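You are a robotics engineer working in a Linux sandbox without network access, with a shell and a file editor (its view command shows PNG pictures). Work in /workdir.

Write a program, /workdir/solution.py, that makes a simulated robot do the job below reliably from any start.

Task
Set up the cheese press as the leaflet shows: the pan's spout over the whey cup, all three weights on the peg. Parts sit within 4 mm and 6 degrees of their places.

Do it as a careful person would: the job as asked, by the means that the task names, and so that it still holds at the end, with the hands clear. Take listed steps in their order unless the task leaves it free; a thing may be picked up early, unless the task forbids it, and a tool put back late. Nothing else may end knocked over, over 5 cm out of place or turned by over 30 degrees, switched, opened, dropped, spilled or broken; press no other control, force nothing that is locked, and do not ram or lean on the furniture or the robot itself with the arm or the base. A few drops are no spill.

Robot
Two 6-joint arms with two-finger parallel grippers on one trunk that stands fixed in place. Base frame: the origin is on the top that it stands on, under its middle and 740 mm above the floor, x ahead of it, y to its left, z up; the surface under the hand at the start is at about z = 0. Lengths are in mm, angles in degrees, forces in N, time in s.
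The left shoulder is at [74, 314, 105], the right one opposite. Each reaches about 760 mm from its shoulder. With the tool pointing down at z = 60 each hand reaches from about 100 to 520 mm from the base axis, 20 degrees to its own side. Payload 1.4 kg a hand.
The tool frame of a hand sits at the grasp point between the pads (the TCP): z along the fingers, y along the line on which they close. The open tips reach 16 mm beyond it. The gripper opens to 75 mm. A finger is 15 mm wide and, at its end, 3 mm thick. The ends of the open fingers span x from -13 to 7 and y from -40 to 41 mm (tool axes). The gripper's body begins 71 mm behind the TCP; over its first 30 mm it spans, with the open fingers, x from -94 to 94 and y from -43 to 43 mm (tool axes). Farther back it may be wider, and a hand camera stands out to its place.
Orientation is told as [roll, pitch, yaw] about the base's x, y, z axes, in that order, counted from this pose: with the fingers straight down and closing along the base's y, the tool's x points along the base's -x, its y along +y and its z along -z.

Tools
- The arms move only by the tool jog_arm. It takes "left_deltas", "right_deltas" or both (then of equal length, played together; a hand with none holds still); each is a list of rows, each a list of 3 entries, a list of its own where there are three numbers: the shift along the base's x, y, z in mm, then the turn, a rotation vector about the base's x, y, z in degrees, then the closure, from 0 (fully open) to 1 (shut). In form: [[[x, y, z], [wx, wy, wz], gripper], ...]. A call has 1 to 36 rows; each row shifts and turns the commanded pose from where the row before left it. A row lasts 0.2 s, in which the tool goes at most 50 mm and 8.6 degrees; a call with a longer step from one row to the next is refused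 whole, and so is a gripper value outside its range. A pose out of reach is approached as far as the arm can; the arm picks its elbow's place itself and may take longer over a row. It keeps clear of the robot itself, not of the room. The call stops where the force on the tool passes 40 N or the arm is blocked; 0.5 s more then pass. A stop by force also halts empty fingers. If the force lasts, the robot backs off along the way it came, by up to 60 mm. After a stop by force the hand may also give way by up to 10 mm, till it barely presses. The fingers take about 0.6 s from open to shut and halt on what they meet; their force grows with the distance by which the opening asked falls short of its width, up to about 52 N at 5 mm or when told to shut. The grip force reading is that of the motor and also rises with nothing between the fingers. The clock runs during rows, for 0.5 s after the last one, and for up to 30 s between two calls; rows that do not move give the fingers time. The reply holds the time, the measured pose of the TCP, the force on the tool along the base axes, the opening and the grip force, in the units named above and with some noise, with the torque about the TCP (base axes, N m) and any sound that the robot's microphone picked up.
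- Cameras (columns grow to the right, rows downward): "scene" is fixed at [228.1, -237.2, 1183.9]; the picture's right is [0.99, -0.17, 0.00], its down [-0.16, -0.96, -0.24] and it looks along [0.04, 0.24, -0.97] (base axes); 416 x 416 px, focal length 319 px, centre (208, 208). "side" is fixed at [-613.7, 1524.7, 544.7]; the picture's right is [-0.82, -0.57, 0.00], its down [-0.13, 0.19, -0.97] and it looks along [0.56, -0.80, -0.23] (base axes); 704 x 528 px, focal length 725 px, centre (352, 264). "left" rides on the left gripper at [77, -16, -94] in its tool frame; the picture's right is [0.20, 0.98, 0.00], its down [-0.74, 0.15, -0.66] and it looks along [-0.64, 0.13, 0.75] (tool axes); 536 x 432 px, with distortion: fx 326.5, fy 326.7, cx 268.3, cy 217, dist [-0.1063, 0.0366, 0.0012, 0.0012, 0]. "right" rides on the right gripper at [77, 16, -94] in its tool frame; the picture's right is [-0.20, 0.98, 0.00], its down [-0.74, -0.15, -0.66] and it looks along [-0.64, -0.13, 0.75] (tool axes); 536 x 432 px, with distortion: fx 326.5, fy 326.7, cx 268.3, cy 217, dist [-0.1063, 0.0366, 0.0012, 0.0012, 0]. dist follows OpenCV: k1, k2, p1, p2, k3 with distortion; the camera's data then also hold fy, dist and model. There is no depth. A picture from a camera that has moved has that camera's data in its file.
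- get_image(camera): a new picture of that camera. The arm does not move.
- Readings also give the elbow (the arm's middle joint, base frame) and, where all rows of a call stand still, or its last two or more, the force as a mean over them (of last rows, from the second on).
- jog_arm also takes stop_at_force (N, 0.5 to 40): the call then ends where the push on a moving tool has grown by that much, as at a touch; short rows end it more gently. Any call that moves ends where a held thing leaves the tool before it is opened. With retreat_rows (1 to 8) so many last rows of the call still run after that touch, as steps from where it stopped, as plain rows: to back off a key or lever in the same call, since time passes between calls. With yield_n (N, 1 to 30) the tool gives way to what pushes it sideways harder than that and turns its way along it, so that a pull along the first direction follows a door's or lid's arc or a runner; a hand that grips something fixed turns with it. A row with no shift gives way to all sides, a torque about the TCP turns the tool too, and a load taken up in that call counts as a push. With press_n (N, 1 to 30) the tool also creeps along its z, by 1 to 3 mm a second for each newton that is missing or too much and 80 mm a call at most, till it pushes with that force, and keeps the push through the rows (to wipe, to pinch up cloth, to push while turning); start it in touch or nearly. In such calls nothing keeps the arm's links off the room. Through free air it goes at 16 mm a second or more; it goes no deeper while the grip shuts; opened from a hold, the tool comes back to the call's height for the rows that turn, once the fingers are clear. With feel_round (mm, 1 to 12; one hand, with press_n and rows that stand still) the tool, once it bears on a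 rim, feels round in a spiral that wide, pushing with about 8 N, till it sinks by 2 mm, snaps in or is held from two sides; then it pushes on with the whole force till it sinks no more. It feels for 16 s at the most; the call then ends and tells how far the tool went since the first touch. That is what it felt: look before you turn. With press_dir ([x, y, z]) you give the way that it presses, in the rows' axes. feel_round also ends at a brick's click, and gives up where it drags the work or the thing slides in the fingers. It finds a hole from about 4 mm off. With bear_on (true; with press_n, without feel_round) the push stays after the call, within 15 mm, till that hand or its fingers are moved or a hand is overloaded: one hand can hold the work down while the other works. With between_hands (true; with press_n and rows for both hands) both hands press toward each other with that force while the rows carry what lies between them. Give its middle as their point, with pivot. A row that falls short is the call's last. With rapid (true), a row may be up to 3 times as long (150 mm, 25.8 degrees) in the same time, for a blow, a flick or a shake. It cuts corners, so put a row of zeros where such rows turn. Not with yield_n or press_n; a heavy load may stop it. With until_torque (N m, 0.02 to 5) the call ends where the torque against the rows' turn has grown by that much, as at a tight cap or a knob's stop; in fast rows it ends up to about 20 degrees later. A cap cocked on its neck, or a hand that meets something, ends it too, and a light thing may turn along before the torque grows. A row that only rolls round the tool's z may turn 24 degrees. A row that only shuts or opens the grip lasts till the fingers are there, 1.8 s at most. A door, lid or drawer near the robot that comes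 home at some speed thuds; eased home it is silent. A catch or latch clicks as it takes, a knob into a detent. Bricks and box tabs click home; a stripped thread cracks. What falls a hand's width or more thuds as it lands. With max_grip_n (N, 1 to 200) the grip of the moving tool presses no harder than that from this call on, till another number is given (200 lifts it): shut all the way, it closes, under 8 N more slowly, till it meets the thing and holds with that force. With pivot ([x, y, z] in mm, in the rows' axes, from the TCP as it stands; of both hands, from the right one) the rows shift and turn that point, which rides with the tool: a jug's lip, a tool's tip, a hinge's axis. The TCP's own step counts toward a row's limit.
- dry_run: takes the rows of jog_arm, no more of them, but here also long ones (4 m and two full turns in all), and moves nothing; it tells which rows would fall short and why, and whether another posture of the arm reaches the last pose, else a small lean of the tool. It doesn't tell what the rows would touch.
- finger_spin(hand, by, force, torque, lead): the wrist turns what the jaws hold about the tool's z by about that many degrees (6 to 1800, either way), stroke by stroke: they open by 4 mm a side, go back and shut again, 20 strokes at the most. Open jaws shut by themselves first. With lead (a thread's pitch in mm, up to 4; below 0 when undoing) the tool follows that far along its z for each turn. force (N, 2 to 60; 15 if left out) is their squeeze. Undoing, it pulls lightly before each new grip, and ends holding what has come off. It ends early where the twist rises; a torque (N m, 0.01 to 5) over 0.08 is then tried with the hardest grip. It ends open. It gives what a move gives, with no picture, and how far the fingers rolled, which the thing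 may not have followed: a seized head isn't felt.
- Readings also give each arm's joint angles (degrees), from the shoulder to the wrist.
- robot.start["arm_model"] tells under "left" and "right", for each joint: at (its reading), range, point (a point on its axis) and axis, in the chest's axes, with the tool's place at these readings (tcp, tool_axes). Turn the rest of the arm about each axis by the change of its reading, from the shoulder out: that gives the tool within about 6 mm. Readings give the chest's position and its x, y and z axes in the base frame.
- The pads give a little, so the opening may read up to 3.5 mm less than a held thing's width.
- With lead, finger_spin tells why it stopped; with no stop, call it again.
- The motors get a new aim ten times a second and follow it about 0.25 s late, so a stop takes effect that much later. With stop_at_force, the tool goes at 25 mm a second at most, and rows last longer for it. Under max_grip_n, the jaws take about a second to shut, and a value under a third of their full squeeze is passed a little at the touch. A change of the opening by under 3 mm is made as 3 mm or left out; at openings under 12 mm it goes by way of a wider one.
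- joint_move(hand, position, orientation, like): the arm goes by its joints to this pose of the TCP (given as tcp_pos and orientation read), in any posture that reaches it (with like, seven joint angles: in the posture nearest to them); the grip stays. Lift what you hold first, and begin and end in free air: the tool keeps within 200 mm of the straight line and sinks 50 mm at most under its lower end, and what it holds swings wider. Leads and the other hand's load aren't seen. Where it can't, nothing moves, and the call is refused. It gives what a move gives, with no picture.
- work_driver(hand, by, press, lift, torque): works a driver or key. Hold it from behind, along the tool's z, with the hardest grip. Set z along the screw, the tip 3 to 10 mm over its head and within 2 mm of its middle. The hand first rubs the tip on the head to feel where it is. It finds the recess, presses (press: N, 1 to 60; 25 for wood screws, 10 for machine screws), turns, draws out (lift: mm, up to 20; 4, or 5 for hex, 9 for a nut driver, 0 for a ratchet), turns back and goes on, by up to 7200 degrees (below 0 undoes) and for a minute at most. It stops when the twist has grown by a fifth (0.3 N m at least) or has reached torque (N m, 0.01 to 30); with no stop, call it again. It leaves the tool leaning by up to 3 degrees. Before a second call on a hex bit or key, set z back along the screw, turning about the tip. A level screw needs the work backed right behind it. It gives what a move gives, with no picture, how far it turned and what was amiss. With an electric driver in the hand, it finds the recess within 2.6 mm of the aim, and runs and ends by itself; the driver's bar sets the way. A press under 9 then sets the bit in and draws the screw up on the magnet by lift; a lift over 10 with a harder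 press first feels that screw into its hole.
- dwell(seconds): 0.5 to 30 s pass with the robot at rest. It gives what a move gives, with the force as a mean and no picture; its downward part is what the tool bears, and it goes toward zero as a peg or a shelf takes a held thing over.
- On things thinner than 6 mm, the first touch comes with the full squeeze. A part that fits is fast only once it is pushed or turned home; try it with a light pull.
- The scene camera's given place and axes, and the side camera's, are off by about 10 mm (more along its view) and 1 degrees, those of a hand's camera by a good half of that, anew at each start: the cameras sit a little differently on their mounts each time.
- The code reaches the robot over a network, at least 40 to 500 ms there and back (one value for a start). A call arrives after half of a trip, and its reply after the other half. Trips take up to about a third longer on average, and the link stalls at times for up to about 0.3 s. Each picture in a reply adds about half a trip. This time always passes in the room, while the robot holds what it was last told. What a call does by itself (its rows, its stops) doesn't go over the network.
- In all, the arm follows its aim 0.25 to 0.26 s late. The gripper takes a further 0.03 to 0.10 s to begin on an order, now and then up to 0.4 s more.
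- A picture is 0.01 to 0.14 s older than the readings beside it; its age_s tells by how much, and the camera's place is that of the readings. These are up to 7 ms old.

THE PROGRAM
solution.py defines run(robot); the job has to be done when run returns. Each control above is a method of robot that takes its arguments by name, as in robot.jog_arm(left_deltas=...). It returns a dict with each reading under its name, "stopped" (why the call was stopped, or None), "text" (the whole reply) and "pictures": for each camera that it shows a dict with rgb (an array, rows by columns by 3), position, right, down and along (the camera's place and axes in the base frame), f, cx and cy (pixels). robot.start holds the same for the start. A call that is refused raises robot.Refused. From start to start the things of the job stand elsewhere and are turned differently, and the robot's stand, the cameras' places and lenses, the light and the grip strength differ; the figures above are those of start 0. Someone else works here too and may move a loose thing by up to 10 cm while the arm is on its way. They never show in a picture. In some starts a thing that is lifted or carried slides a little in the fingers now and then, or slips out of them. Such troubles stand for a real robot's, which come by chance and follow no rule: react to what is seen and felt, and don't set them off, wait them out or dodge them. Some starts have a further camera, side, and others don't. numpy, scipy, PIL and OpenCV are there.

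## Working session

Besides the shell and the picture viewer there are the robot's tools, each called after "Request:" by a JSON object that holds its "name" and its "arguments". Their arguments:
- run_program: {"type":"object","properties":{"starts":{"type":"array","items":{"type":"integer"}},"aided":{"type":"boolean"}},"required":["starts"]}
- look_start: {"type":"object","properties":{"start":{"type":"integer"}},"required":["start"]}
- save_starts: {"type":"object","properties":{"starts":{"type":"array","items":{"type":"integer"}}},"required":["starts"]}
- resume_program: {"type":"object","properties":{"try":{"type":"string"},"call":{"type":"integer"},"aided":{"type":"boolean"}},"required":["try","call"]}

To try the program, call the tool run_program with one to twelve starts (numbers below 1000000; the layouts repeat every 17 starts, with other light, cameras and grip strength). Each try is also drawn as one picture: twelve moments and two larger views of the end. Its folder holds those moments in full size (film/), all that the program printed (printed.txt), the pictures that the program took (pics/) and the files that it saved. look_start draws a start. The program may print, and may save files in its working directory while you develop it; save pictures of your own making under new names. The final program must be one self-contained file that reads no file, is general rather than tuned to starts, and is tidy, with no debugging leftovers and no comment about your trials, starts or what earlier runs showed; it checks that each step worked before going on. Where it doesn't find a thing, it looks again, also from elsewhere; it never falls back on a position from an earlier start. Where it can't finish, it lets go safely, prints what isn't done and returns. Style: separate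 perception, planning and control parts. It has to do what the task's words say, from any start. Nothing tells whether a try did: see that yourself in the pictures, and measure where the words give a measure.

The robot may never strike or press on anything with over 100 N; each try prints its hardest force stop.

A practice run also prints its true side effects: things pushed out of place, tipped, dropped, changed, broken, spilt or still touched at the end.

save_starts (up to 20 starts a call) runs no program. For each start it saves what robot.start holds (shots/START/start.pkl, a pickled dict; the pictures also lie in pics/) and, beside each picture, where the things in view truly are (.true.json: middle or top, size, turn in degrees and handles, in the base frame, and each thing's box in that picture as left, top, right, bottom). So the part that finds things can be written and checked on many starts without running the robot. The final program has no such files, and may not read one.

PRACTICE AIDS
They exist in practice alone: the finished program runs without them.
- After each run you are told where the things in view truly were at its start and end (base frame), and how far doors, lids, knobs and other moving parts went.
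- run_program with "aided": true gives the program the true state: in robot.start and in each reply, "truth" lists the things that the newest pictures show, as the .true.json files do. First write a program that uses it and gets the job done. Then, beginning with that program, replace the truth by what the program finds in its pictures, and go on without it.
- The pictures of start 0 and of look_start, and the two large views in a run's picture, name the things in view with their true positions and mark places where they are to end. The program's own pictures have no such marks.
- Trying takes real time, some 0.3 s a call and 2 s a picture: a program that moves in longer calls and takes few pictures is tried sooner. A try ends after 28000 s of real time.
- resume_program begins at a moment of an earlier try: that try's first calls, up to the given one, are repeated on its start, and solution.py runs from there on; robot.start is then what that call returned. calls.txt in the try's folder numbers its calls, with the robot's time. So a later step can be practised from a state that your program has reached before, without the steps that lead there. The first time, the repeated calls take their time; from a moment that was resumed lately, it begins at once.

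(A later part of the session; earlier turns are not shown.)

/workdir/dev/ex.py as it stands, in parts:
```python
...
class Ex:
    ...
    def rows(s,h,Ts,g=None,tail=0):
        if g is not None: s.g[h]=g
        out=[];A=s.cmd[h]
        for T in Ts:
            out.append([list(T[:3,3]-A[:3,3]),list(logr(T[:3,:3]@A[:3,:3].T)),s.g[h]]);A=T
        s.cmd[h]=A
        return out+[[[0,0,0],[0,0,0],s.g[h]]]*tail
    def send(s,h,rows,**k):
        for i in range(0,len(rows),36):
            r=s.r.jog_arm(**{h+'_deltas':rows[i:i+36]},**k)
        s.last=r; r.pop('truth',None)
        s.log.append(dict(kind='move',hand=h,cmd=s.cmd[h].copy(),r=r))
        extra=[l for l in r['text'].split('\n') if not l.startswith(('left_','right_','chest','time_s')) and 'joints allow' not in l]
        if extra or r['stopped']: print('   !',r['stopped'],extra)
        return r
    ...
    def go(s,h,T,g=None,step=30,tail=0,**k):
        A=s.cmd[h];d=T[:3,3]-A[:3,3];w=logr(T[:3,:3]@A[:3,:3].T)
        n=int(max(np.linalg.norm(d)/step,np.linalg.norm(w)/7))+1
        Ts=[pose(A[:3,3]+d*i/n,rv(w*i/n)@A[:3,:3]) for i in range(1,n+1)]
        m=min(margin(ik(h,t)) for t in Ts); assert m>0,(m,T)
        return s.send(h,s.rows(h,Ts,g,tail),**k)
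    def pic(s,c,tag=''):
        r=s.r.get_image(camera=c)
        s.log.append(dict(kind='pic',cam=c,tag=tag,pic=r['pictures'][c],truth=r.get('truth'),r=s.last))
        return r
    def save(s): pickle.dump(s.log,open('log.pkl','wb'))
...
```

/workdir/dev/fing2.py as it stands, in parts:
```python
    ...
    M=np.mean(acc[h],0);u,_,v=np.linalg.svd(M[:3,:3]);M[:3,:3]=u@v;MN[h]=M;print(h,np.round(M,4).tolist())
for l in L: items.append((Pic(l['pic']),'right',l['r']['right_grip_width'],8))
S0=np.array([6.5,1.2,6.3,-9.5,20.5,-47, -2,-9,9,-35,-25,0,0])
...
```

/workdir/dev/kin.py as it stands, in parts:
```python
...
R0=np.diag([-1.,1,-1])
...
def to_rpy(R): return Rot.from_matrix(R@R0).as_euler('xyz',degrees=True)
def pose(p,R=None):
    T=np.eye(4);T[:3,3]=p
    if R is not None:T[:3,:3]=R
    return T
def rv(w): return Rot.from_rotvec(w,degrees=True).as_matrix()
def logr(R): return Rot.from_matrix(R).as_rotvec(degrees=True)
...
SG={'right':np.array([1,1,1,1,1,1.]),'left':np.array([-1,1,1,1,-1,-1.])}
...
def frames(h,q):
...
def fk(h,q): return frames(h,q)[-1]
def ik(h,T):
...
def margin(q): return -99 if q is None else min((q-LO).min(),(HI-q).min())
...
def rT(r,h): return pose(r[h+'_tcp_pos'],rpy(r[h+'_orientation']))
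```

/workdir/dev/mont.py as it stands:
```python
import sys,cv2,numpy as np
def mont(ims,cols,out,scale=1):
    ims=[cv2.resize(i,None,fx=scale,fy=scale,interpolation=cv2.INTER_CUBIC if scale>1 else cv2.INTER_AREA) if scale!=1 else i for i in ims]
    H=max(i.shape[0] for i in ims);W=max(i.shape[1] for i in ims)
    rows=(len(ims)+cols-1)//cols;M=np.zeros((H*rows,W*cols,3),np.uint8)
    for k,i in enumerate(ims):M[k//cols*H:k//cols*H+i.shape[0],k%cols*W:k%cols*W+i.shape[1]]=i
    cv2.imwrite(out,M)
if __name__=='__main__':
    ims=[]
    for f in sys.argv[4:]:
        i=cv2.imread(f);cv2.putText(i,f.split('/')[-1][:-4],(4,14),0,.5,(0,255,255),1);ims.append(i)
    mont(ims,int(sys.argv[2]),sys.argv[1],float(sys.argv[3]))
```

View /workdir/tmp/a.png

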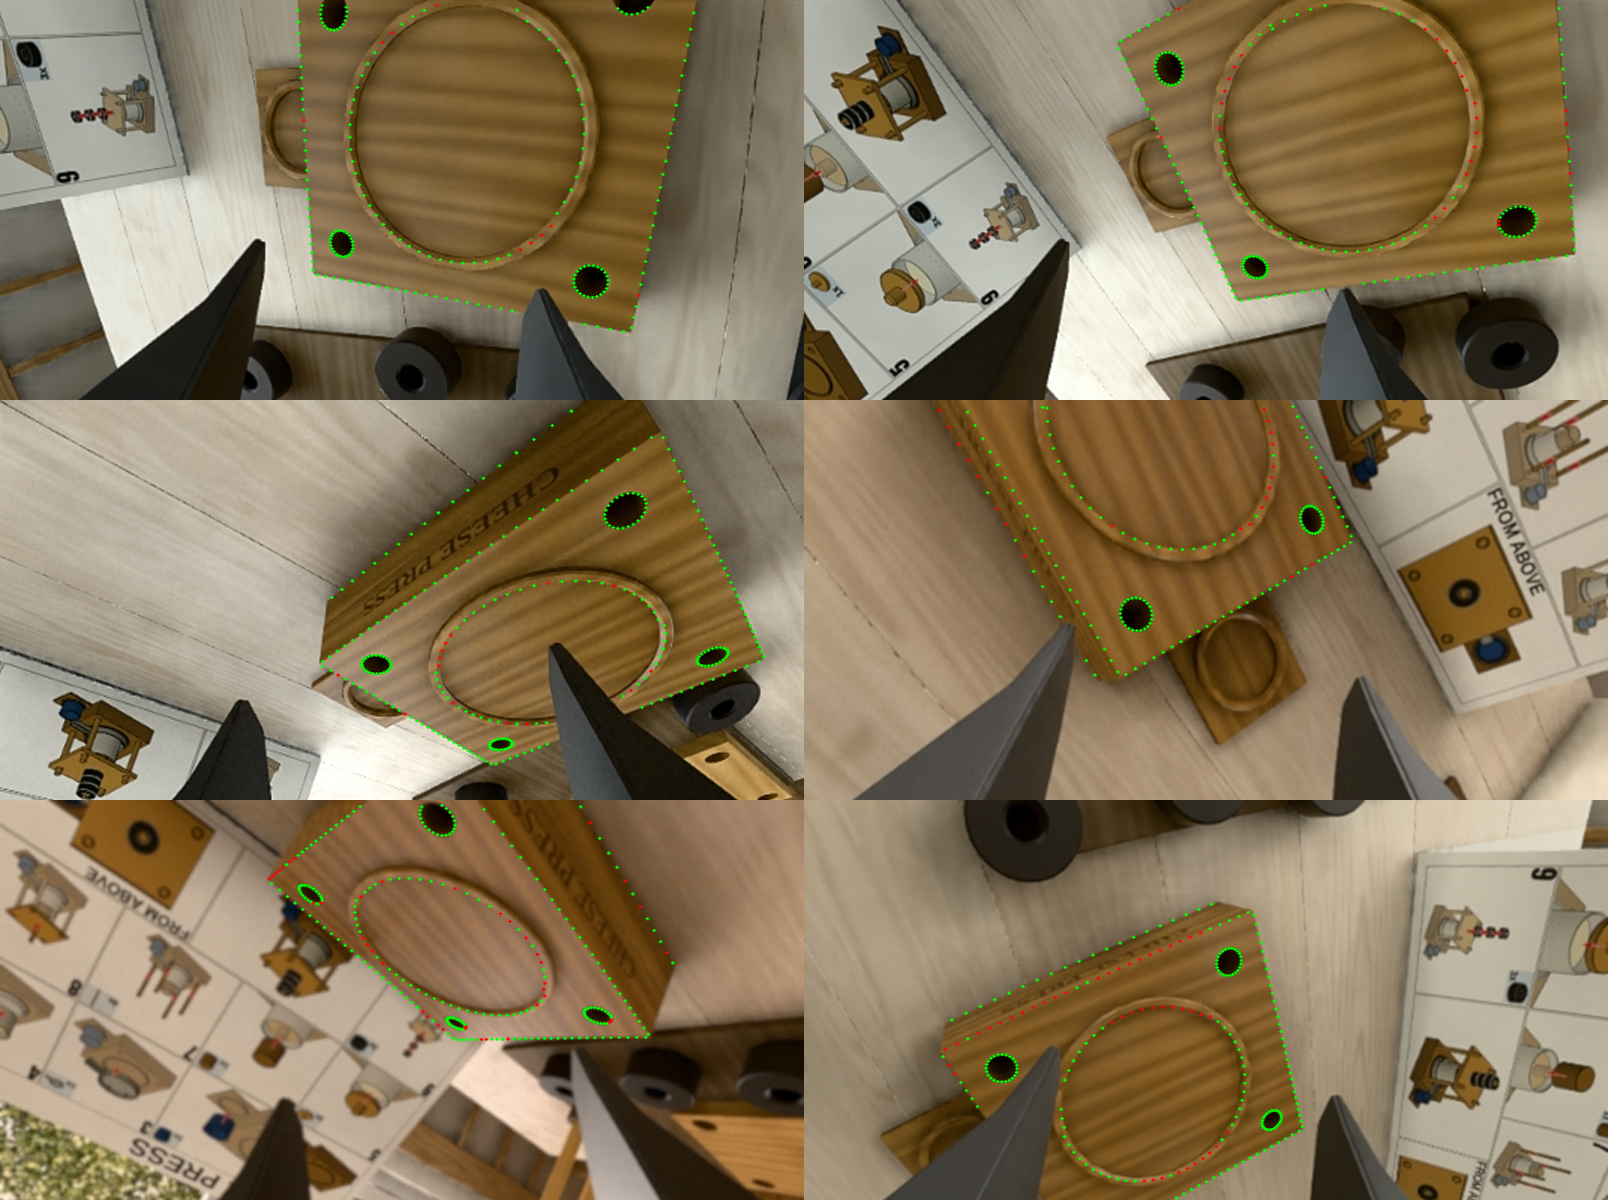

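```bash
cd /workdir; cat > dev/kfit.py <<'EOF'
import sys,pickle;sys.path.insert(0,'dev')
from kin import *
from scipy.optimize import least_squares
np.set_printoptions(precision=2,suppress=True,linewidth=170)
D=pickle.load(open('tmp/cal.pkl','rb'))
for d in D:
    d['B']=d['B']@pose([-5,0,0]);d['T6']=rT(d['r'],d['h']);d['q']=ik(d['h'],d['T6']);d['M']=np.linalg.inv(d['T6'])@d['T']
    d['true']=d['B']@np.linalg.inv(d['C'])
AX=[2,1,1,1,0,2]
def grav(h,q):
    F=frames(h,q)
    m=[(1,[0,0,132],1.47),(2,[-50,0,120],.98),(3,[0,0,55],.47),(4,[0,0,35],.4),(5,[5,0,90],.6)]
    t=np.zeros(6)
    for k,c,w in m:
        p=F[k][:3,:3]@c+F[k][:3,3]
        for j in range(k+1): t[j]+=np.cross((p-F[j][:3,3])/1000,[0,0,-9.81*w])@F[j][:3,AX[j]]
    return t*SG[h]
for d in D:d['g']=grav(d['h'],d['q'])
if __name__=='__main__':
  for s in(0,1,6):
    for h in('left','right'):
        E=[d for d in D if d['s']==s and d['h']==h]
        e=np.array([np.r_[(d['true']@np.linalg.inv(d['M']))[:3,3]-d['T6'][:3,3],logr(d['true'][:3,:3]@d['T'][:3,:3].T)] for d in E])
        print(s,h,'raw mean',e.mean(0),'sd',e.std(0))
        for mode in('off','off+sag','off+sag+gain'):
            def res(x,pr=True):
                out=[]
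                for d in E:
                    q=d['q']+x[:6]+x[12:18]*d['g']+x[18:24]*(d['q']-[0,0,90,60,90,0])/57.3
                    C=fk(h,q)@pose(x[6:9])@d['M']@pose([0,0,0],rv(x[9:12]))
                    B=pose([0,0,0])@d['B']@pose([x[24],x[25],0],rv([0,0,x[26]]))
                    X=np.linalg.inv(B)@C@d['C']
                    out.append(np.r_[X[:3,3]+X[:3,:3]@[0,0,50]-[0,0,50],logr(X[:3,:3])*4])
                if not pr:return np.array(out)
                return np.r_[np.ravel(out),x/np.r_[[3]*6,[5]*3,[.5]*3,np.array([1e-3,.3,.3,1,1,1])*(1 if 'sag' in mode else 1e-4),[2 if 'gain' in mode else 1e-4]*6,.4,.4,.4]]
            r=least_squares(res,np.zeros(27));o=res(r.x,False)
            print('   ',mode,'rms',o.std(0)/[1,1,1,4,4,4],'off',r.x[:6],'mount',r.x[6:12],*(['sag',r.x[13:17]] if 'sag' in mode else []),*(['gain',r.x[18:24]] if 'gain' in mode else []))
EOF
python3 dev/kfit.py
```

```text
0 left raw mean [-6.21 -1.71  5.6  -0.57 -3.59 -1.08] sd [1.86 3.82 2.83 0.99 0.58 0.16]
    off rms [1.05 0.89 1.64 0.19 0.17 0.17] off [ 1.56 -2.3   2.93 -4.14  0.1  -0.97] mount [  1.26  -0.18 -11.76  -0.08   0.14   0.17]
    off+sag rms [1.12 1.   0.84 0.18 0.19 0.15] off [ 1.57 -2.79  3.96 -4.39  0.14 -0.81] mount [  1.31  -0.24 -11.45  -0.08   0.16   0.17] sag [ 0.17 -0.2   0.78 -0.01]
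    off+sag+gain rms [0.99 1.03 0.84 0.17 0.21 0.16] off [ 1.58 -2.64  3.12 -4.73  0.16 -0.78] mount [  1.33  -0.17 -11.71  -0.1    0.17   0.18] sag [ 0.15 -0.02  0.9   0.05] gain [ 0.07  0.32  0.05  0.81  0.11 -0.  ]
0 right raw mean [  1.4    3.21 -14.58  -1.27   0.69  -2.44] sd [4.32 2.36 2.97 0.71 1.05 0.34]
    off rms [1.14 0.65 1.64 0.27 0.71 0.29] off [-0.15  0.44  0.15  0.77  0.89  1.52] mount [-2.91 -1.91 11.47 -0.33  0.75  0.75]
    off+sag rms [1.15 0.68 1.65 0.26 0.63 0.32] off [-0.15  1.04 -0.87  0.72  0.85  1.61] mount [-2.99 -2.09 12.49 -0.32  0.8   0.81] sag [-0.07  0.14  0.73  0.4 ]
    off+sag+gain rms [1.02 0.68 1.58 0.26 0.57 0.25] off [ 0.48  1.25 -0.95  1.28  0.63  1.66] mount [-2.41 -2.23 11.11 -0.36  0.83  0.84] sag [ 0.03  0.06 -0.02  0.64] gain [-0.75 -1.71 -0.97 -1.49 -0.15 -0.34]
1 left raw mean [-2.75 -3.12 -0.01 -1.84 -0.68  1.82] sd [4.09 3.72 3.12 0.87 0.94 0.34]
    off rms [0.91 0.86 1.73 0.75 0.62 0.21] off [ 0.29 -0.81  1.29 -1.55  0.39  2.12] mount [-3.99 -0.45 -2.49 -0.34 -0.45 -0.42]
    off+sag rms [0.82 0.77 1.71 0.7  0.56 0.24] off [ 0.44 -1.41  2.41 -1.66  0.58  2.36] mount [-3.96 -0.05 -3.49 -0.37 -0.52 -0.5 ] sag [ 0.11 -0.14 -0.25 -0.23]
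    off+sag+gain rms [0.83 0.78 1.66 0.7  0.58 0.22] off [ 0.48 -0.69  1.45 -1.89  0.54  2.28] mount [-3.78 -0.08 -4.4  -0.4  -0.52 -0.49] sag [-0.01  0.06 -0.19  0.18] gain [-0.14  0.74 -0.21  0.29  0.27 -0.02]
1 right raw mean [ 0.84 -2.25 -5.07  0.28 -0.55 -2.43] sd [3.35 2.99 3.88 1.06 0.8  0.54]
    off rms [2.16 1.02 1.65 0.51 0.34 0.43] off [ 0.34 -0.42  1.49 -1.03  1.1   2.23] mount [ 1.31 -4.73  2.71 -0.15 -0.41 -0.14]
    off+sag rms [2.1  1.05 1.08 0.55 0.31 0.43] off [ 0.34 -1.75  0.17 -1.21  1.12  2.2 ] mount [ 1.1  -4.62  2.67 -0.08 -0.39 -0.12] sag [ 0.16  0.27  0.22 -0.01]
    off+sag+gain rms [1.77 0.96 1.23 0.48 0.38 0.42] off [ 0.62 -0.7   1.36 -0.33  1.04  2.27] mount [ 1.14 -4.98  2.9  -0.22 -0.44 -0.16] sag [-0.02  0.01 -0.67 -0.08] gain [-0.27  1.58  0.48 -1.04 -0.14 -0.17]
6 left raw mean [ 1.15  1.93 -0.92  1.99 -1.32 -1.22] sd [5.97 4.08 3.9  0.59 1.13 0.52]
    off rms [2.62 0.81 2.03 0.52 0.96 0.51] off [ 0.43 -0.12 -0.81  0.62  1.86 -1.68] mount [-0.55  0.49  3.82  0.06  0.46  0.44]
    off+sag rms [2.69 0.86 2.03 0.5  0.93 0.48] off [ 0.32 -0.06 -2.74  1.41  1.73 -1.72] mount [-0.97  0.51  6.8   0.18  0.49  0.46] sag [-0.04  0.23 -0.08  1.06]
    off+sag+gain rms [2.75 0.84 2.03 0.5  0.91 0.49] off [ 0.31 -0.73 -2.64  1.21  1.66 -1.81] mount [-0.98  0.49  6.93  0.16  0.49  0.47] sag [ 0.13  0.16  0.05 -0.39] gain [-0.14 -1.03  0.48  0.57 -1.01 -0.01]
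6 right raw mean [-2.46 -5.53  2.92  0.1  -1.11  1.65] sd [5.6  3.23 2.18 0.25 0.9  0.39]
    off rms [1.61 1.11 1.11 0.19 0.72 0.21] off [-0.48 -0.19  0.37  0.34 -0.19 -2.26] mount [ 8.13  0.85 -1.69 -0.48 -0.06 -0.12]
    off+sag rms [1.68 1.09 1.05 0.17 0.7  0.22] off [-0.58 -0.39 -0.69  0.47 -0.38 -2.28] mount [ 8.16  0.8  -0.48 -0.44 -0.06 -0.11] sag [0.01 0.18 0.22 0.55]
    off+sag+gain rms [1.31 1.05 1.2  0.2  0.62 0.24] off [ 1.04  0.24 -1.43  1.08 -1.11 -2.85] mount [ 9.57  0.43 -1.32 -0.42 -0.07 -0.13] sag [0.02 0.16 0.19 0.21] gain [-2.24 -0.05 -0.24 -0.71 -1.08 -0.14]
```

```bash
cd /workdir; cat > dev/kfit2.py <<'EOF'
from kfit import *
for s,h in((0,'left'),(1,'left'),(6,'left'),(0,'right')):
        E=[d for d in D if d['s']==s and d['h']==h]
        for k,d in enumerate(E): d['dir']=np.sign(d['q']-E[k-1]['q']) if k else np.zeros(6)
        def res(x,pr=True):
            out=[]
            for d in E:
                q=d['q']+x[:6]+x[12:18]*d['g']+x[18:24]*d['dir']
                C=fk(h,q)@pose(x[6:9])@d['M']@pose([0,0,0],rv(x[9:12]))
                B=pose([0,0,0])@d['B']@pose([x[24],x[25],0],rv([0,0,x[26]]))
                X=np.linalg.inv(B)@C@d['C']
                if pr: out.append(np.r_[X[:3,3]+X[:3,:3]@[0,0,50]-[0,0,50],logr(X[:3,:3])*4])
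                else:
                    Tt=B@np.linalg.inv(d['C'])@np.linalg.inv(pose(x[6:9])@d['M']@pose([0,0,0],rv(x[9:12])))
                    out.append(np.r_[ik(h,Tt)-q,d['n'],d['sd'][3:].max(),X[:3,3]+X[:3,:3]@[0,0,50]-[0,0,50],logr(X[:3,:3])])
            if not pr:return np.array(out)
            return np.r_[np.ravel(out),x/np.r_[[3]*6,[5]*3,[.5]*3,np.array([1e-3,.3,.3,1,1,1]),[.5]*6,.4,.4,.4]]
        r=least_squares(res,np.zeros(27),loss='soft_l1');o=res(r.x,False)
        print(s,h,'off',r.x[:6],'mount',r.x[6:12],'sag',r.x[13:17],'backlash',r.x[18:24]);print(o if s!=1 else o.std(0))
EOF
cd dev; sed -i "s#'tmp/cal.pkl'#'/workdir/tmp/cal.pkl'#" kfit.py; python3 kfit2.py
```

```text
0 left off [ 1.62 -2.71  3.34 -4.57  0.13 -0.89] mount [  1.59  -0.15 -12.35  -0.05   0.16   0.17] sag [ 0.18 -0.05  0.73  0.07] backlash [-0.07  0.01 -0.04  0.05  0.03  0.03]
[[ -0.05  -0.35   0.33  -0.28   0.02   0.1  195.     0.22  -0.49  -0.2    0.21   0.01   0.24  -0.13]
 [ -1.21   0.19  -0.25   0.45  -0.67  -1.05 196.     0.24   0.34  -2.15  -0.6    0.13  -0.13   0.  ]
 [ -0.39  -0.4    0.26  -0.13  -0.33  -0.34 225.     0.16   0.1   -0.18  -0.19   0.26   0.15   0.05]
 [  1.27  -0.18   0.3   -0.36   0.72   1.03 183.     0.18   0.1    2.54   0.3   -0.1    0.34   0.03]
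 [ -0.11  -0.03  -0.06   0.27  -0.01  -0.28 222.     0.17   0.85  -0.2   -0.2   -0.02  -0.01   0.1 ]
 [  0.07   0.44  -0.22   0.01   0.31   0.12 194.     0.28  -1.09  -0.82   0.74  -0.3   -0.14  -0.16]
 [ -0.07   0.14  -0.2    0.1    0.06  -0.01 266.     0.14  -0.4   -0.56  -0.42  -0.06  -0.03  -0.08]
 [  0.35   0.15  -0.1    0.11   0.13   0.18 220.     0.15   0.67   0.7    0.11  -0.11  -0.06   0.14]
 [ -0.18  -0.68   0.12   0.64  -0.23  -0.17 237.     0.46   3.41   0.45  -0.65   0.17   0.01   0.03]
 [  0.13   0.12  -0.15   0.06   0.12   0.31 214.     0.23  -0.43   0.37  -0.44   0.04  -0.01  -0.2 ]
 [  0.43  -0.33   0.41   0.02   0.09   0.47 209.     0.3    1.79   0.41   0.88   0.06   0.03  -0.02]
 [ -0.57   1.11  -0.67   0.67  -0.62  -0.78 207.     0.52  -0.47  -0.19  -1.02   0.51  -0.44   0.17]
 [ -0.01  -0.2    0.49  -0.43  -0.1   -0.33 186.     0.32   0.13   0.09   1.55  -0.     0.41   0.19]
 [  0.2   -0.56   0.51  -0.55   0.01   0.58 215.     0.24   0.4    1.26   0.02  -0.03   0.16  -0.18]
 [  0.01  -0.21   0.43  -0.35   0.1   -0.04 208.     0.19  -0.16  -0.48   1.17  -0.05   0.16   0.01]
 [ -0.33   0.03  -0.2    0.36   0.01  -0.2  282.     0.12   0.83  -1.42  -0.27  -0.08  -0.14  -0.15]]
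1 left off [ 0.22 -0.89  1.79 -1.53  0.35  2.34] mount [-4.44 -0.72 -4.15 -0.26 -0.34 -0.33] sag [ 0.07 -0.1  -0.08 -0.14] backlash [-0.11 -0.06 -0.09 -0.08 -0.04 -0.03]
[ 0.78  1.05  1.34  1.08  0.96  0.43 43.92  0.18  0.54  0.54  1.75  0.77  0.57  0.12]
6 left off [ 0.82 -0.67 -0.58  0.02  2.04 -1.69] mount [ 1.01  1.87  2.78 -0.1   0.27  0.22] sag [0.1  0.08 0.34 0.14] backlash [-0.05  0.02  0.   -0.    0.04 -0.06]
[[ -5.26   2.73  -1.16  -0.61  -3.69  -5.44 109.     0.23   5.74  -0.94   2.88  -0.35   2.05   1.1 ]
 [  1.92  -0.56   0.52  -0.1    1.48   1.78 229.     0.15  -1.09   0.27   0.33   0.37  -0.7   -0.27]
 [ -0.45  -0.74   0.44   0.3   -0.11  -0.41 250.     0.15  -1.76   1.04  -0.35  -0.08  -0.25  -0.13]
 [  1.17  -0.32   0.07  -0.15   0.93   1.19 241.     0.26  -0.77   0.74  -0.37   0.39  -0.35  -0.2 ]
 [ -0.24  -0.3    0.11   0.01  -0.22  -0.21 213.     0.19  -0.21  -0.12  -0.87  -0.2   -0.17   0.04]
 [  0.07  -0.27  -0.12   0.27   0.15   0.07 248.     0.23  -0.76   0.47  -0.84   0.13  -0.09   0.01]
 [ -4.56   0.87  -0.23  -1.27  -3.33  -4.95 112.     0.22   4.78  -0.53   3.2   -0.14   1.48   1.11]
 [  2.62   3.49  -4.18   1.33   1.38   3.66 151.     0.59  -0.87  -1.09  -4.92   1.3    2.27  -0.75]
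 [  1.17   0.14  -0.17   0.46   0.69   1.27 241.     0.22  -0.85  -0.68  -0.71   0.21  -0.38  -0.13]
 [  0.77   0.2   -0.03   0.31   0.69   0.81 215.     0.34  -0.46   0.41  -0.48   0.29  -0.45  -0.1 ]
 [  0.95  -0.6    0.21  -0.34   0.7    0.99 246.     0.31  -0.64   0.31   0.04   0.25  -0.3   -0.09]
 [ -0.89  -0.12   0.09   0.07  -0.59  -0.79 226.     0.15   0.13   0.13  -0.85  -0.36  -0.04   0.03]
 [ -0.18   0.2   -0.09  -0.04  -0.    -0.11 242.     0.15   0.87   0.28   0.1    0.07   0.03  -0.07]
 [ -5.48   3.47  -1.85   0.82  -3.19  -5.8  107.     0.32   5.72  -0.06   1.8   -0.56   2.24   0.84]
 [ -3.22   3.43  -2.33   1.04  -1.53  -3.66 106.     0.33   6.17  -0.38   1.72   0.01   2.12   0.48]
 [  0.06  -0.54   0.59  -0.53  -0.09   0.23 154.     0.25   0.35  -0.62   0.63  -0.08  -0.36  -0.12]]
0 right off [-0.05  0.94 -0.02  0.41  0.78  1.54] mount [-3.15 -1.38  9.56 -0.29  0.66  0.81] sag [-0.03  0.04  0.29  0.24] backlash [-0.17 -0.14 -0.1  -0.08 -0.01 -0.02]
[[  0.14  -0.02  -0.79   0.53   0.29   0.63 216.     0.12  -0.16  -0.17  -2.76   0.21   0.04   0.39]
 [  0.22  -0.02   0.28  -0.19   0.13   0.38 266.     0.11   0.75  -0.27   1.17   0.02   0.02   0.18]
 [ -0.11  -1.58   2.77  -1.8   -0.03   0.26 192.     0.43  -0.3    0.52   0.06  -0.4    0.24   0.32]
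 [ -0.08   0.09   0.03  -0.03  -0.16  -0.31 159.     0.22  -0.17   0.16   0.73  -0.    -0.01  -0.26]
 [  1.2   -1.06  -0.02  -0.32   2.23   0.69 140.     0.66   0.8   -0.5   -1.11   0.65   2.19  -0.3 ]
 [  0.06  -0.15  -0.29   0.22   0.07   0.11 201.     0.27  -0.26  -0.35  -2.22  -0.09   0.14   0.05]
 [  0.06   0.16  -0.33   0.25   0.08   0.18 271.     0.16  -0.07  -0.06  -0.05   0.18  -0.08   0.09]
 [ -0.17   0.5   -0.62   0.75  -0.31  -0.49 277.     0.17   0.02   0.39  -0.15   0.03  -0.31  -0.22]
 [ -0.1   -0.32   0.65  -0.48  -0.03  -0.13 246.     0.21  -0.43   0.55   0.56  -0.18   0.12  -0.01]
 [  0.18  -0.53   1.52  -1.     0.23   0.08 162.     0.28   0.39  -0.03   2.66   0.06   0.17  -0.02]]
```

```bash
cd /workdir
python3 - <<'EOF'
import sys;sys.path.insert(0,'dev')
from kin import *
def rng(a):
    a=list(a)
    if not a:return '-'
    out=[];s=a[0];p=s
    for v in a[1:]+[999]:
        if v!=p+5: out.append(f'{s}..{p}');s=v
        p=v
    return ','.join(out)
for z in(25,200,240,290,325):
  print('z',z)
  for th in(-60,-45,-35,-20,0,15,25,35,45,60):
    print('  th',th,' | '.join(f'r{r}: '+rng(az for az in range(0,181,5) if margin(ik('right',pose([60+r,-300,z],rv([0,0,az])@rv([0,-th,0])@R0)))>3) for r in(200,280,360,440,520)))
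EOF
```

```text
z 25
  th -60 r200: 65..145 | r280: 80..135 | r360: 90..125 | r440: 95..120 | r520: 105..120
  th -45 r200: 30..150 | r280: 60..135 | r360: 75..130 | r440: 90..125 | r520: 100..120
  th -35 r200: 0..145 | r280: 40..135 | r360: 65..130 | r440: 85..125 | r520: 100..120
  th -20 r200: 0..140 | r280: 0..130 | r360: 35..125 | r440: 75..125 | r520: 100..120
  th 0 r200: 0..125 | r280: 0..120 | r360: 0..120 | r440: 0..120 | r520: 115..115
  th 15 r200: 0..110 | r280: 0..110 | r360: 0..110 | r440: 0..110 | r520: 0..55
  th 25 r200: 0..100 | r280: 0..105 | r360: 0..105 | r440: 0..105 | r520: 0..75
  th 35 r200: 0..90 | r280: 0..95 | r360: 0..100 | r440: 0..100 | r520: 0..75
  th 45 r200: 0..80 | r280: 0..90 | r360: 0..95 | r440: 0..90 | r520: 0..80
  th 60 r200: 25..65 | r280: 0..75 | r360: 0..80 | r440: 0..85 | r520: 0..75
z 200
  th -60 r200: 140..155 | r280: 115..135 | r360: 110..125 | r440: 110..120 | r520: 115..120
  th -45 r200: 135..150 | r280: 115..135 | r360: 110..130 | r440: 110..125 | r520: 120..120
  th -35 r200: 135..145 | r280: 115..135 | r360: 110..130 | r440: 115..125 | r520: -
  th -20 r200: - | r280: 120..130 | r360: 115..125 | r440: - | r520: -
  th 0 r200: - | r280: - | r360: - | r440: - | r520: -
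  th 15 r200: 0..40 | r280: 0..50 | r360: 0..35 | r440: - | r520: -
  th 25 r200: 0..55 | r280: 0..65 | r360: 0..60 | r440: 0..40 | r520: -
  th 35 r200: 0..55 | r280: 0..65 | r360: 0..65 | r440: 0..55 | r520: 0..20
  th 45 r200: 0..55 | r280: 0..65 | r360: 0..70 | r440: 0..65 | r520: 0..45
  th 60 r200: 0..50 | r280: 0..65 | r360: 0..70 | r440: 0..65 | r520: 0..60
z 240
  th -60 r200: 150..155 | r280: 120..135 | r360: 115..125 | r440: 115..120 | r520: 115..120
  th -45 r200: 150..150 | r280: 125..135 | r360: 115..130 | r440: 120..125 | r520: -
  th -35 r200: - | r280: 125..135 | r360: 120..130 | r440: 125..125 | r520: -
  th -20 r200: - | r280: - | r360: - | r440: - | r520: -
  th 0 r200: - | r280: - | r360: - | r440: - | r520: -
  th 15 r200: - | r280: - | r360: - | r440: - | r520: -
  th 25 r200: 0..25 | r280: 0..40 | r360: 0..35 | r440: - | r520: -
  th 35 r200: 0..40 | r280: 0..55 | r360: 0..55 | r440: 0..40 | r520: -
  th 45 r200: 0..45 | r280: 0..55 | r360: 0..60 | r440: 0..55 | r520: 0..30
  th 60 r200: 0..40 | r280: 0..60 | r360: 0..65 | r440: 0..65 | r520: 0..55
z 290
  th -60 r200: - | r280: 130..135 | r360: 120..125 | r440: 120..120 | r520: -
  th -45 r200: - | r280: 135..135 | r360: 125..130 | r440: 125..125 | r520: -
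  th -35 r200: - | r280: - | r360: - | r440: - | r520: -
  th -20 r200: - | r280: - | r360: - | r440: - | r520: -
  th 0 r200: - | r280: - | r360: - | r440: - | r520: -
  th 15 r200: - | r280: - | r360: - | r440: - | r520: -
  th 25 r200: - | r280: - | r360: - | r440: - | r520: -
  th 35 r200: 0..15 | r280: 0..30 | r360: 0..30 | r440: - | r520: -
  th 45 r200: 0..30 | r280: 0..45 | r360: 0..45 | r440: 0..40 | r520: -
  th 60 r200: 0..35 | r280: 0..50 | r360: 0..55 | r440: 0..55 | r520: 0..40
z 325
  th -60 r200: - | r280: 135..135 | r360: 125..125 | r440: - | r520: -
  th -45 r200: - | r280: - | r360: - | r440: - | r520: -
  th -35 r200: - | r280: - | r360: - | r440: - | r520: -
  th -20 r200: - | r280: - | r360: - | r440: - | r520: -
  th 0 r200: - | r280: - | r360: - | r440: - | r520: -
  th 15 r200: - | r280: - | r360: - | r440: - | r520: -
  th 25 r200: - | r280: - | r360: - | r440: - | r520: -
  th 35 r200: - | r280: - | r360: - | r440: - | r520: -
  th 45 r200: 0..20 | r280: 0..35 | r360: 0..35 | r440: 0..20 | r520: -
  th 60 r200: 0..30 | r280: 0..45 | r360: 0..50 | r440: 0..50 | r520: 0..30
```

```bash
cd /workdir; cat > solution.py <<'EOF'
import sys; sys.path.insert(0,'/workdir/dev')
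from ex import *
sys.stdout=open('out.txt','w',buffering=1)
OFF=np.array([0.22,-0.89,1.79,-1.53,0.35,2.34])
h='left'
def G(p,th,az): return fk(h,ik(h,pose(p,rv([0,0,az])@rv([0,-th,0])@R0))-OFF)
def run(robot):
    e=Ex(robot)
    def rep(tag,r=None):
        r=r or e.last
        print('%-10s t%.1f'%(tag,r['time_s']),'dq',ik(h,rT(r,h))-ik(h,e.cmd[h]),'dp',rT(r,h)[:3,3]-e.cmd[h][:3,3],'F',r[h+'_ft_force'],'w',r[h+'_grip_width'],r[h+'_finger_force'])
    def dw(n,s=.5):
        for i in range(n): e.last=robot.dwell(seconds=s);rep('dwell')
    e.go(h,G([270,480,170],10,10))
    e.go(h,G([330,313,150],20,0));rep('a');dw(4)
    e.go(h,G([330,313,140],20,0));rep('down10');dw(3)
    e.go(h,G([332,313,140],20,0));rep('x2');dw(3)
    e.go(h,G([332,315,140],20,0),tail=5);rep('y2tail');dw(2)
    e.go(h,G([370,313,80],20,0),tail=2);e.pic(h,'weight')
    e.go(h,G([380,313,60],20,0),tail=2);rep('pre')
    e.go(h,G([380,313,29],20,0),step=10,tail=3);rep('at');e.pic(h,'weight')
    e.send(h,e.rows(h,[],1,tail=1));rep('shut');dw(1)
    for z in(34,39,44,54,74,120):
        e.go(h,G([380,313,z],20,0),step=10,tail=2);rep('lift%d'%z)
    dw(3,1);t=e.pic(h,'held')['truth'];print([a for a in t if 'weight' in a['name']])
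    for p,th,az in(([380,300,150],45,0),([330,250,300],45,-10),([330,250,150],30,50),([420,313,120],0,0),([380,313,60],20,0)):
        e.go(h,G(p,th,az),tail=8);rep('pose');print('   q',ik(h,rT(e.last,h)),'T',e.last[h+'_ft_torque']);t=e.pic(h,'held')['truth']
    e.go(h,G([380,313,10],20,0),step=5,stop_at_force=4);rep('touch');print(e.last['text']);dw(2)
    e.cmd[h]=rT(e.last,h)
    e.send(h,e.rows(h,[],None,tail=3));rep('hold')
    T=e.cmd[h].copy();T[2,3]-=10;e.go(h,T,step=5,tail=3);rep('press10')
    T=e.cmd[h].copy();T[2,3]-=10;e.go(h,T,step=5,tail=3);rep('press20')
    T=e.cmd[h].copy();T[2,3]+=15;e.go(h,T,step=5,tail=3);rep('press5')
    e.send(h,e.rows(h,[],0,tail=1));rep('open');dw(2)
    T=e.cmd[h].copy();T[2,3]+=100;e.go(h,T,tail=8);rep('up')
    T=G([300,400,170],10,20);r=robot.joint_move(hand=h,position=list(T[:3,3]),orientation=list(to_rpy(T[:3,:3])));e.cmd[h]=T;e.last=r;rep('jm');dw(3)
    for p,th,az,n in(([420,430,110],25,20,'post'),([440,450,200],40,20,'posttop'),([300,420,160],10,20,'plate')):
        e.go(h,G([p[0],p[1],max(p[2],150)],th,az));e.go(h,G(p,th,az),tail=2);e.pic(h,n)
    e.save()
EOF
```

```text
(no output)
```

Request:
{"name": "run_program", "arguments": {"starts": [1], "aided": true}}

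```text
start 1: the program ran to its end; ended at 87 s after 68 calls; force stops 0; side effects: none; picture: runs/007_start1/film.png
truly, at the start (base frame, mm): cheese press base middle [395.0, 76.0, 27.0], turned -97.0 degrees; guide post middle [505.0, 550.0, 101.0], turned -90.0 degrees; guide post middle [505.0, 495.0, 101.0], turned -90.0 degrees; guide post middle [505.0, 440.0, 101.0], turned -90.0 degrees; guide post middle [505.0, 385.0, 101.0], turned -90.0 degrees; whey cup middle [210.0, -462.0, 28.0], turned -7.0 degrees; drip pan middle [248.0, -215.0, 18.0], turned -56.0 degrees; filled cheese mould middle [420.0, -280.0, 48.0], turned -90.0 degrees; round follower middle [430.0, -395.0, 27.0], turned -90.0 degrees; pusher block middle [440.0, -530.0, 28.0], turned -143.0 degrees; pressing plate middle [303.0, 447.0, 61.0], turned 3.0 degrees; iron weight middle [290.0, 313.0, 21.0], turned -90.0 degrees; iron weight middle [380.0, 313.0, 21.0], turned -90.0 degrees; iron weight middle [470.0, 313.0, 21.0], turned -90.0 degrees; right press board middle [345.0, -365.0, 4.0], turned -90.0 degrees; left press board middle [390.0, 425.0, 17.0], turned -90.0 degrees
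truly, at the end (base frame, mm): cheese press base middle [395.0, 76.0, 27.0], turned -97.0 degrees; guide post middle [505.0, 550.0, 101.0], turned -90.0 degrees; guide post middle [505.0, 495.0, 101.0], turned -90.0 degrees; guide post middle [505.0, 440.0, 101.0], turned -90.0 degrees; guide post middle [505.0, 385.0, 101.0], turned -90.0 degrees; whey cup middle [210.0, -462.0, 28.0], turned -7.0 degrees; drip pan middle [248.0, -215.0, 18.0], turned -56.0 degrees; filled cheese mould middle [420.0, -280.0, 48.0], turned -90.0 degrees; round follower middle [430.0, -395.0, 27.0], turned -90.0 degrees; pusher block middle [440.0, -530.0, 28.0], turned -143.0 degrees; pressing plate middle [303.0, 447.0, 61.0], turned 3.0 degrees; iron weight middle [290.0, 313.0, 21.0], turned -90.0 degrees; iron weight middle [374.0, 315.0, 21.0], turned -89.0 degrees; iron weight middle [470.0, 313.0, 21.0], turned -90.0 degrees; right press board middle [345.0, -365.0, 4.0], turned -90.0 degrees; left press board middle [390.0, 425.0, 17.0], turned -90.0 degrees
```

```bash
cd /workdir; d=$(ls -d runs/* | tail -1); grep -v "^right\|^chest" $d/out.txt | cut -c1-420;  python3 dev/mont.py tmp/a.png 3 1.1 $(ls $d/pics/*_left.png | sed -n '2p;4p;6p;10,12p')
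```

```text
a          t3.0 dq [-0.56  0.34 -0.42  0.8  -0.47 -0.6 ] dp [-1.61  1.62  0.07] F [5.3, 1.5, 3.1] w 75.1 0.1
dwell      t4.0 dq [-0.51  0.34 -0.39  0.78 -0.46 -0.56] dp [-1.61  1.42 -0.03] F [2.3, 0.0, 1.7] w 75.1 0.1
dwell      t5.1 dq [-0.51  0.31 -0.34  0.76 -0.46 -0.56] dp [-1.71  1.42 -0.13] F [1.9, 1.3, 1.7] w 75.1 0.0
dwell      t6.1 dq [-0.51  0.31 -0.34  0.76 -0.46 -0.56] dp [-1.71  1.42 -0.13] F [1.7, 1.3, 1.6] w 75.1 0.0
dwell      t7.2 dq [-0.51  0.31 -0.34  0.76 -0.46 -0.56] dp [-1.71  1.42 -0.13] F [2.0, 0.2, 1.8] w 75.1 0.2
down10     t8.0 dq [-0.44  0.4  -0.27  0.7  -0.52 -0.49] dp [-1.66  0.82 -0.85] F [4.6, 0.4, 1.1] w 75.1 0.0
dwell      t9.0 dq [-0.44  0.38 -0.23  0.68 -0.52 -0.49] dp [-1.76  0.82 -0.95] F [3.4, 1.0, 1.8] w 75.1 0.1
dwell      t10.1 dq [-0.44  0.38 -0.23  0.68 -0.52 -0.49] dp [-1.76  0.82 -0.95] F [3.3, 0.8, 0.7] w 75.1 0.1
dwell      t11.1 dq [-0.44  0.38 -0.23  0.68 -0.52 -0.49] dp [-1.76  0.82 -0.95] F [3.5, 1.3, 0.9] w 75.1 0.0
x2         t11.9 dq [-0.36  0.07  0.04  0.81 -0.39 -0.42] dp [-3.57  0.71 -1.02] F [-2.2, 1.5, -0.3] w 75.1 0.0
dwell      t13.0 dq [-0.39 -0.04  0.12  0.75 -0.51 -0.44] dp [-3.67  0.51 -0.92] F [0.2, 1.2, -0.3] w 75.1 0.1
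dwell      t14.0 dq [-0.39 -0.02  0.1   0.75 -0.51 -0.44] dp [-3.57  0.51 -0.92] F [0.1, 0.8, -0.4] w 75.1 0.0
dwell      t15.1 dq [-0.39 -0.02  0.1   0.75 -0.51 -0.44] dp [-3.57  0.51 -0.92] F [-0.6, 0.5, -0.2] w 75.1 0.0
y2tail     t16.8 dq [-0.09 -0.03  0.1   0.76 -0.34  0.03] dp [-3.57 -0.8  -0.82] F [-0.1, -0.4, -0.3] w 75.1 0.1
dwell      t17.9 dq [-0.09 -0.03  0.1   0.76 -0.34  0.03] dp [-3.57 -0.8  -0.82] F [0.5, 0.0, -1.1] w 75.1 0.0
dwell      t18.9 dq [-0.09 -0.03  0.1   0.76 -0.34  0.03] dp [-3.57 -0.8  -0.82] F [-0.8, 0.6, -0.8] w 75.1 0.0
pre        t21.8 dq [-0.16 -0.79  0.14  0.27 -0.45 -0.18] dp [-1.29 -0.33  3.29] F [-0.6, 0.0, 1.0] w 75.1 0.0
at         t23.8 dq [-0.02 -0.81 -0.14  0.36 -0.42 -0.05] dp [ 0.35 -1.05  4.71] F [0.1, 0.7, 2.7] w 75.1 0.0
shut       t25.3 dq [-0.   -0.45 -0.3   0.48 -0.59 -0.04] dp [ 0.35 -1.65  3.51] F [-0.2, 0.3, 3.0] w 53.8 52.0
dwell      t26.4 dq [-0.   -0.45 -0.3   0.48 -0.59 -0.04] dp [ 0.35 -1.65  3.51] F [-0.5, 1.4, 1.8] w 53.8 52.6
lift34     t27.5 dq [ 0.03 -0.04  0.42 -0.65 -0.61 -0.1 ] dp [ 0.42 -1.85 -1.35] F [-1.2, 0.8, -1.8] w 53.8 52.3
lift39     t28.7 dq [-0.02  0.31  1.16 -1.34 -0.56 -0.06] dp [-1.31 -1.54 -6.31] F [-2.4, -0.5, -2.9] w 53.8 52.5
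lift44     t29.9 dq [-0.05  0.68  1.54 -0.68 -0.55 -0.13] dp [ -6.53  -1.54 -10.46] F [-1.7, 0.6, -5.4] w 53.8 51.1
lift54     t31.2 dq [-0.03  1.29  1.85 -0.3  -0.61 -0.06] dp [-10.18  -2.03 -15.36] F [-0.8, 0.7, -5.7] w 53.8 51.8
lift74     t32.8 dq [-0.16  1.59  1.73 -0.29 -0.5  -0.09] dp [ -8.78  -0.92 -16.52] F [0.3, 0.3, -6.8] w 53.8 52.3
lift120    t34.8 dq [ 0.02  1.61  1.57 -0.15 -0.48 -0.01] dp [ -5.96  -1.79 -16.09] F [-0.3, 0.9, -5.5] w 53.8 51.8
dwell      t36.4 dq [ 0.02  1.54  1.61 -0.21 -0.52 -0.11] dp [ -5.86  -1.79 -15.89] F [0.7, -0.3, -5.8] w 53.8 52.2
dwell      t37.9 dq [ 0.02  1.56  1.55 -0.17 -0.52 -0.11] dp [ -5.76  -1.79 -15.69] F [0.3, 0.2, -5.9] w 53.8 51.6
dwell      t39.5 dq [ 0.02  1.58  1.5  -0.14 -0.52 -0.11] dp [ -5.66  -1.79 -15.59] F [0.1, 0.5, -5.4] w 53.8 52.2
[{'name': 'iron weight', 'centre': [290.0, 313.0, 21.0], 'size': [54.0, 54.0, 26.0], 'yaw': -90.0, 'tilt': 0, 'foot_top_z': [8.0, 34.0]}, {'name': 'iron weight', 'centre': [372.0, 314.0, 93.0], 'size': [54.0, 54.0, 26.0], 'yaw': -90.0, 'tilt': 3, 'foot_top_z': [78.0, 107.0]}, {'name': 'iron weight', 'centre': [470.0, 313.0, 21.0], 'size': [54.0, 54.0, 26.0], 'yaw': -90.0, 'tilt': 0, 'foot_top_z': [8.0, 34.0]}]
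pose       t42.5 dq [-0.27  1.74  0.39  3.22 -0.25 -0.37] dp [-11.96   0.98 -18.65] F [2.6, 1.8, -2.3] w 53.8 51.8
   q [ -0.49 -17.53 122.9   35.6   89.4   -2.71] T [-0.02, 0.08, 0.01]
pose       t46.0 dq [ 0.11  0.24  1.47  2.33 -0.03 -0.14] dp [ -9.07   1.17 -14.85] F [-1.6, 2.0, -7.0] w 53.8 52.1
   q [ 10.61 -18.52  87.31  70.88  90.12  -1.98] T [-0.05, -0.04, -0.04]
pose       t50.0 dq [-0.19  0.57  0.41  0.22 -1.34 -0.39] dp [-3.07 -1.99 -5.45] F [-0.6, -0.1, -3.5] w 53.8 52.0
   q [ 18.89  -5.21 104.2   71.31 116.2   63.7 ] T [0.0, 0.03, -0.03]
pose       t54.1 dq [ 0.05  0.06  1.27 -1.85  0.36  0.17] dp [ 3.07  0.72 -6.31] F [-4.7, 0.0, -6.3] w 53.8 51.6
   q [-2.02 31.34 66.56 82.2  90.01 -4.02] T [0.1, -0.07, 0.02]
pose       t57.0 dq [0.27 1.87 0.23 1.07 0.38 0.13] dp [ -7.29  -0.83 -11.41] F [3.6, -0.8, -3.8] w 53.8 52.1
   q [ -2.4    6.35 114.15  43.32  89.19  -4.51] T [0.02, 0.03, 0.01]
   ! stopped in row 8 (left hand): the force on the tool changed by as much as was asked; the commanded pose now lies on the row's line, as far along as the tool got ["stopped in row 8 (left hand): the force on the tool changed by as much as was asked; the commanded pose now lies on the row's line, as far along as the tool got"]
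touch      t59.1 dq [ 0.11 -2.2  -3.53  7.    0.31  0.12] dp [-5.32 -0.06 23.67] F [-1.5, 0.3, -1.0] w 53.8 51.4
time_s: 59.1
left_tcp_pos: [377.9, 315.1, 36.2]
left_orientation: [0.6, -18.1, -2.2]
left_ft_force: [-1.5, 0.3, -1.0]
left_ft_torque: [0.02, -0.03, 0.03]
left_grip_width: 53.8
left_finger_force: 51.4
left_joint angles: [-2.5, 6.4, 0.0, 118.0, 37.4, 89.2, -4.5]
left_elbow: [110.1, 302.1, 367.1]
left joints allow a turn about the tool's z of: [120.0, -130.0]
stopped in row 8 (left hand): the force on the tool changed by as much as was asked; the commanded pose now lies on the row's line, as far along as the tool got
dwell      t60.2 dq [ 0.11 -2.2  -3.53  7.    0.31  0.12] dp [-5.32 -0.06 23.67] F [-0.8, -0.6, -1.1] w 53.8 51.8
dwell      t61.2 dq [ 0.11 -2.2  -3.53  7.    0.31  0.12] dp [-5.32 -0.06 23.67] F [-1.4, -0.2, -0.5] w 53.8 51.5
hold       t62.4 dq [0. 0. 0. 0. 0. 0.] dp [0. 0. 0.] F [-0.5, 0.1, -0.6] w 53.8 52.1
press10    t64.2 dq [ 0.   -0.78 -1.46  2.24  0.    0.  ] dp [0.1 0.  9.6] F [0.6, -1.1, 5.3] w 53.8 51.8
press20    t66.0 dq [-0.   -1.67 -2.67  4.25 -0.11  0.  ] dp [ 0.3 -0.3 18.6] F [-0.4, 1.1, 13.1] w 53.8 52.7
press5     t67.9 dq [-0.15 -0.44 -0.4   0.66 -0.23 -0.04] dp [0.1 0.2 3.8] F [-0.9, -0.8, 1.7] w 53.8 51.7
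open       t68.9 dq [-0.04 -0.35 -0.47  0.73 -0.12 -0.03] dp [ 0.1 -0.1  3.6] F [-0.6, 0.1, 1.0] w 74.9 0.0
dwell      t69.9 dq [-0.04 -0.34 -0.45  0.71 -0.12 -0.03] dp [ 0.1 -0.1  3.5] F [-0.5, -0.5, 1.3] w 74.9 0.1
dwell      t71.0 dq [-0.04 -0.36 -0.43  0.7  -0.12 -0.04] dp [ 0.  -0.1  3.5] F [0.3, -0.4, 0.5] w 74.9 0.2
up         t74.0 dq [-0.02  0.89  0.71 -0.3  -0.07  0.04] dp [-1.4 -0.2 -8. ] F [-0.2, 0.4, -2.0] w 74.9 0.0
jm         t75.0 dq [ 0.28  0.58  0.75 -0.75  0.22  0.51] dp [ 1.56 -0.45 -5.69] F [1.0, -1.0, -1.8] w 74.9 0.0
dwell      t76.0 dq [ 0.28  0.58  0.75 -0.75  0.2   0.42] dp [ 1.56 -0.45 -5.69] F [0.0, -0.4, -1.2] w 74.9 0.1
dwell      t77.1 dq [ 0.29  0.61  0.7  -0.73  0.21  0.42] dp [ 1.66 -0.45 -5.59] F [1.3, 0.2, -1.7] w 74.9 0.0
dwell      t78.1 dq [ 0.27  0.61  0.69 -0.73  0.2   0.41] dp [ 1.66 -0.35 -5.59] F [0.4, -0.1, -0.9] w 74.9 0.1
```

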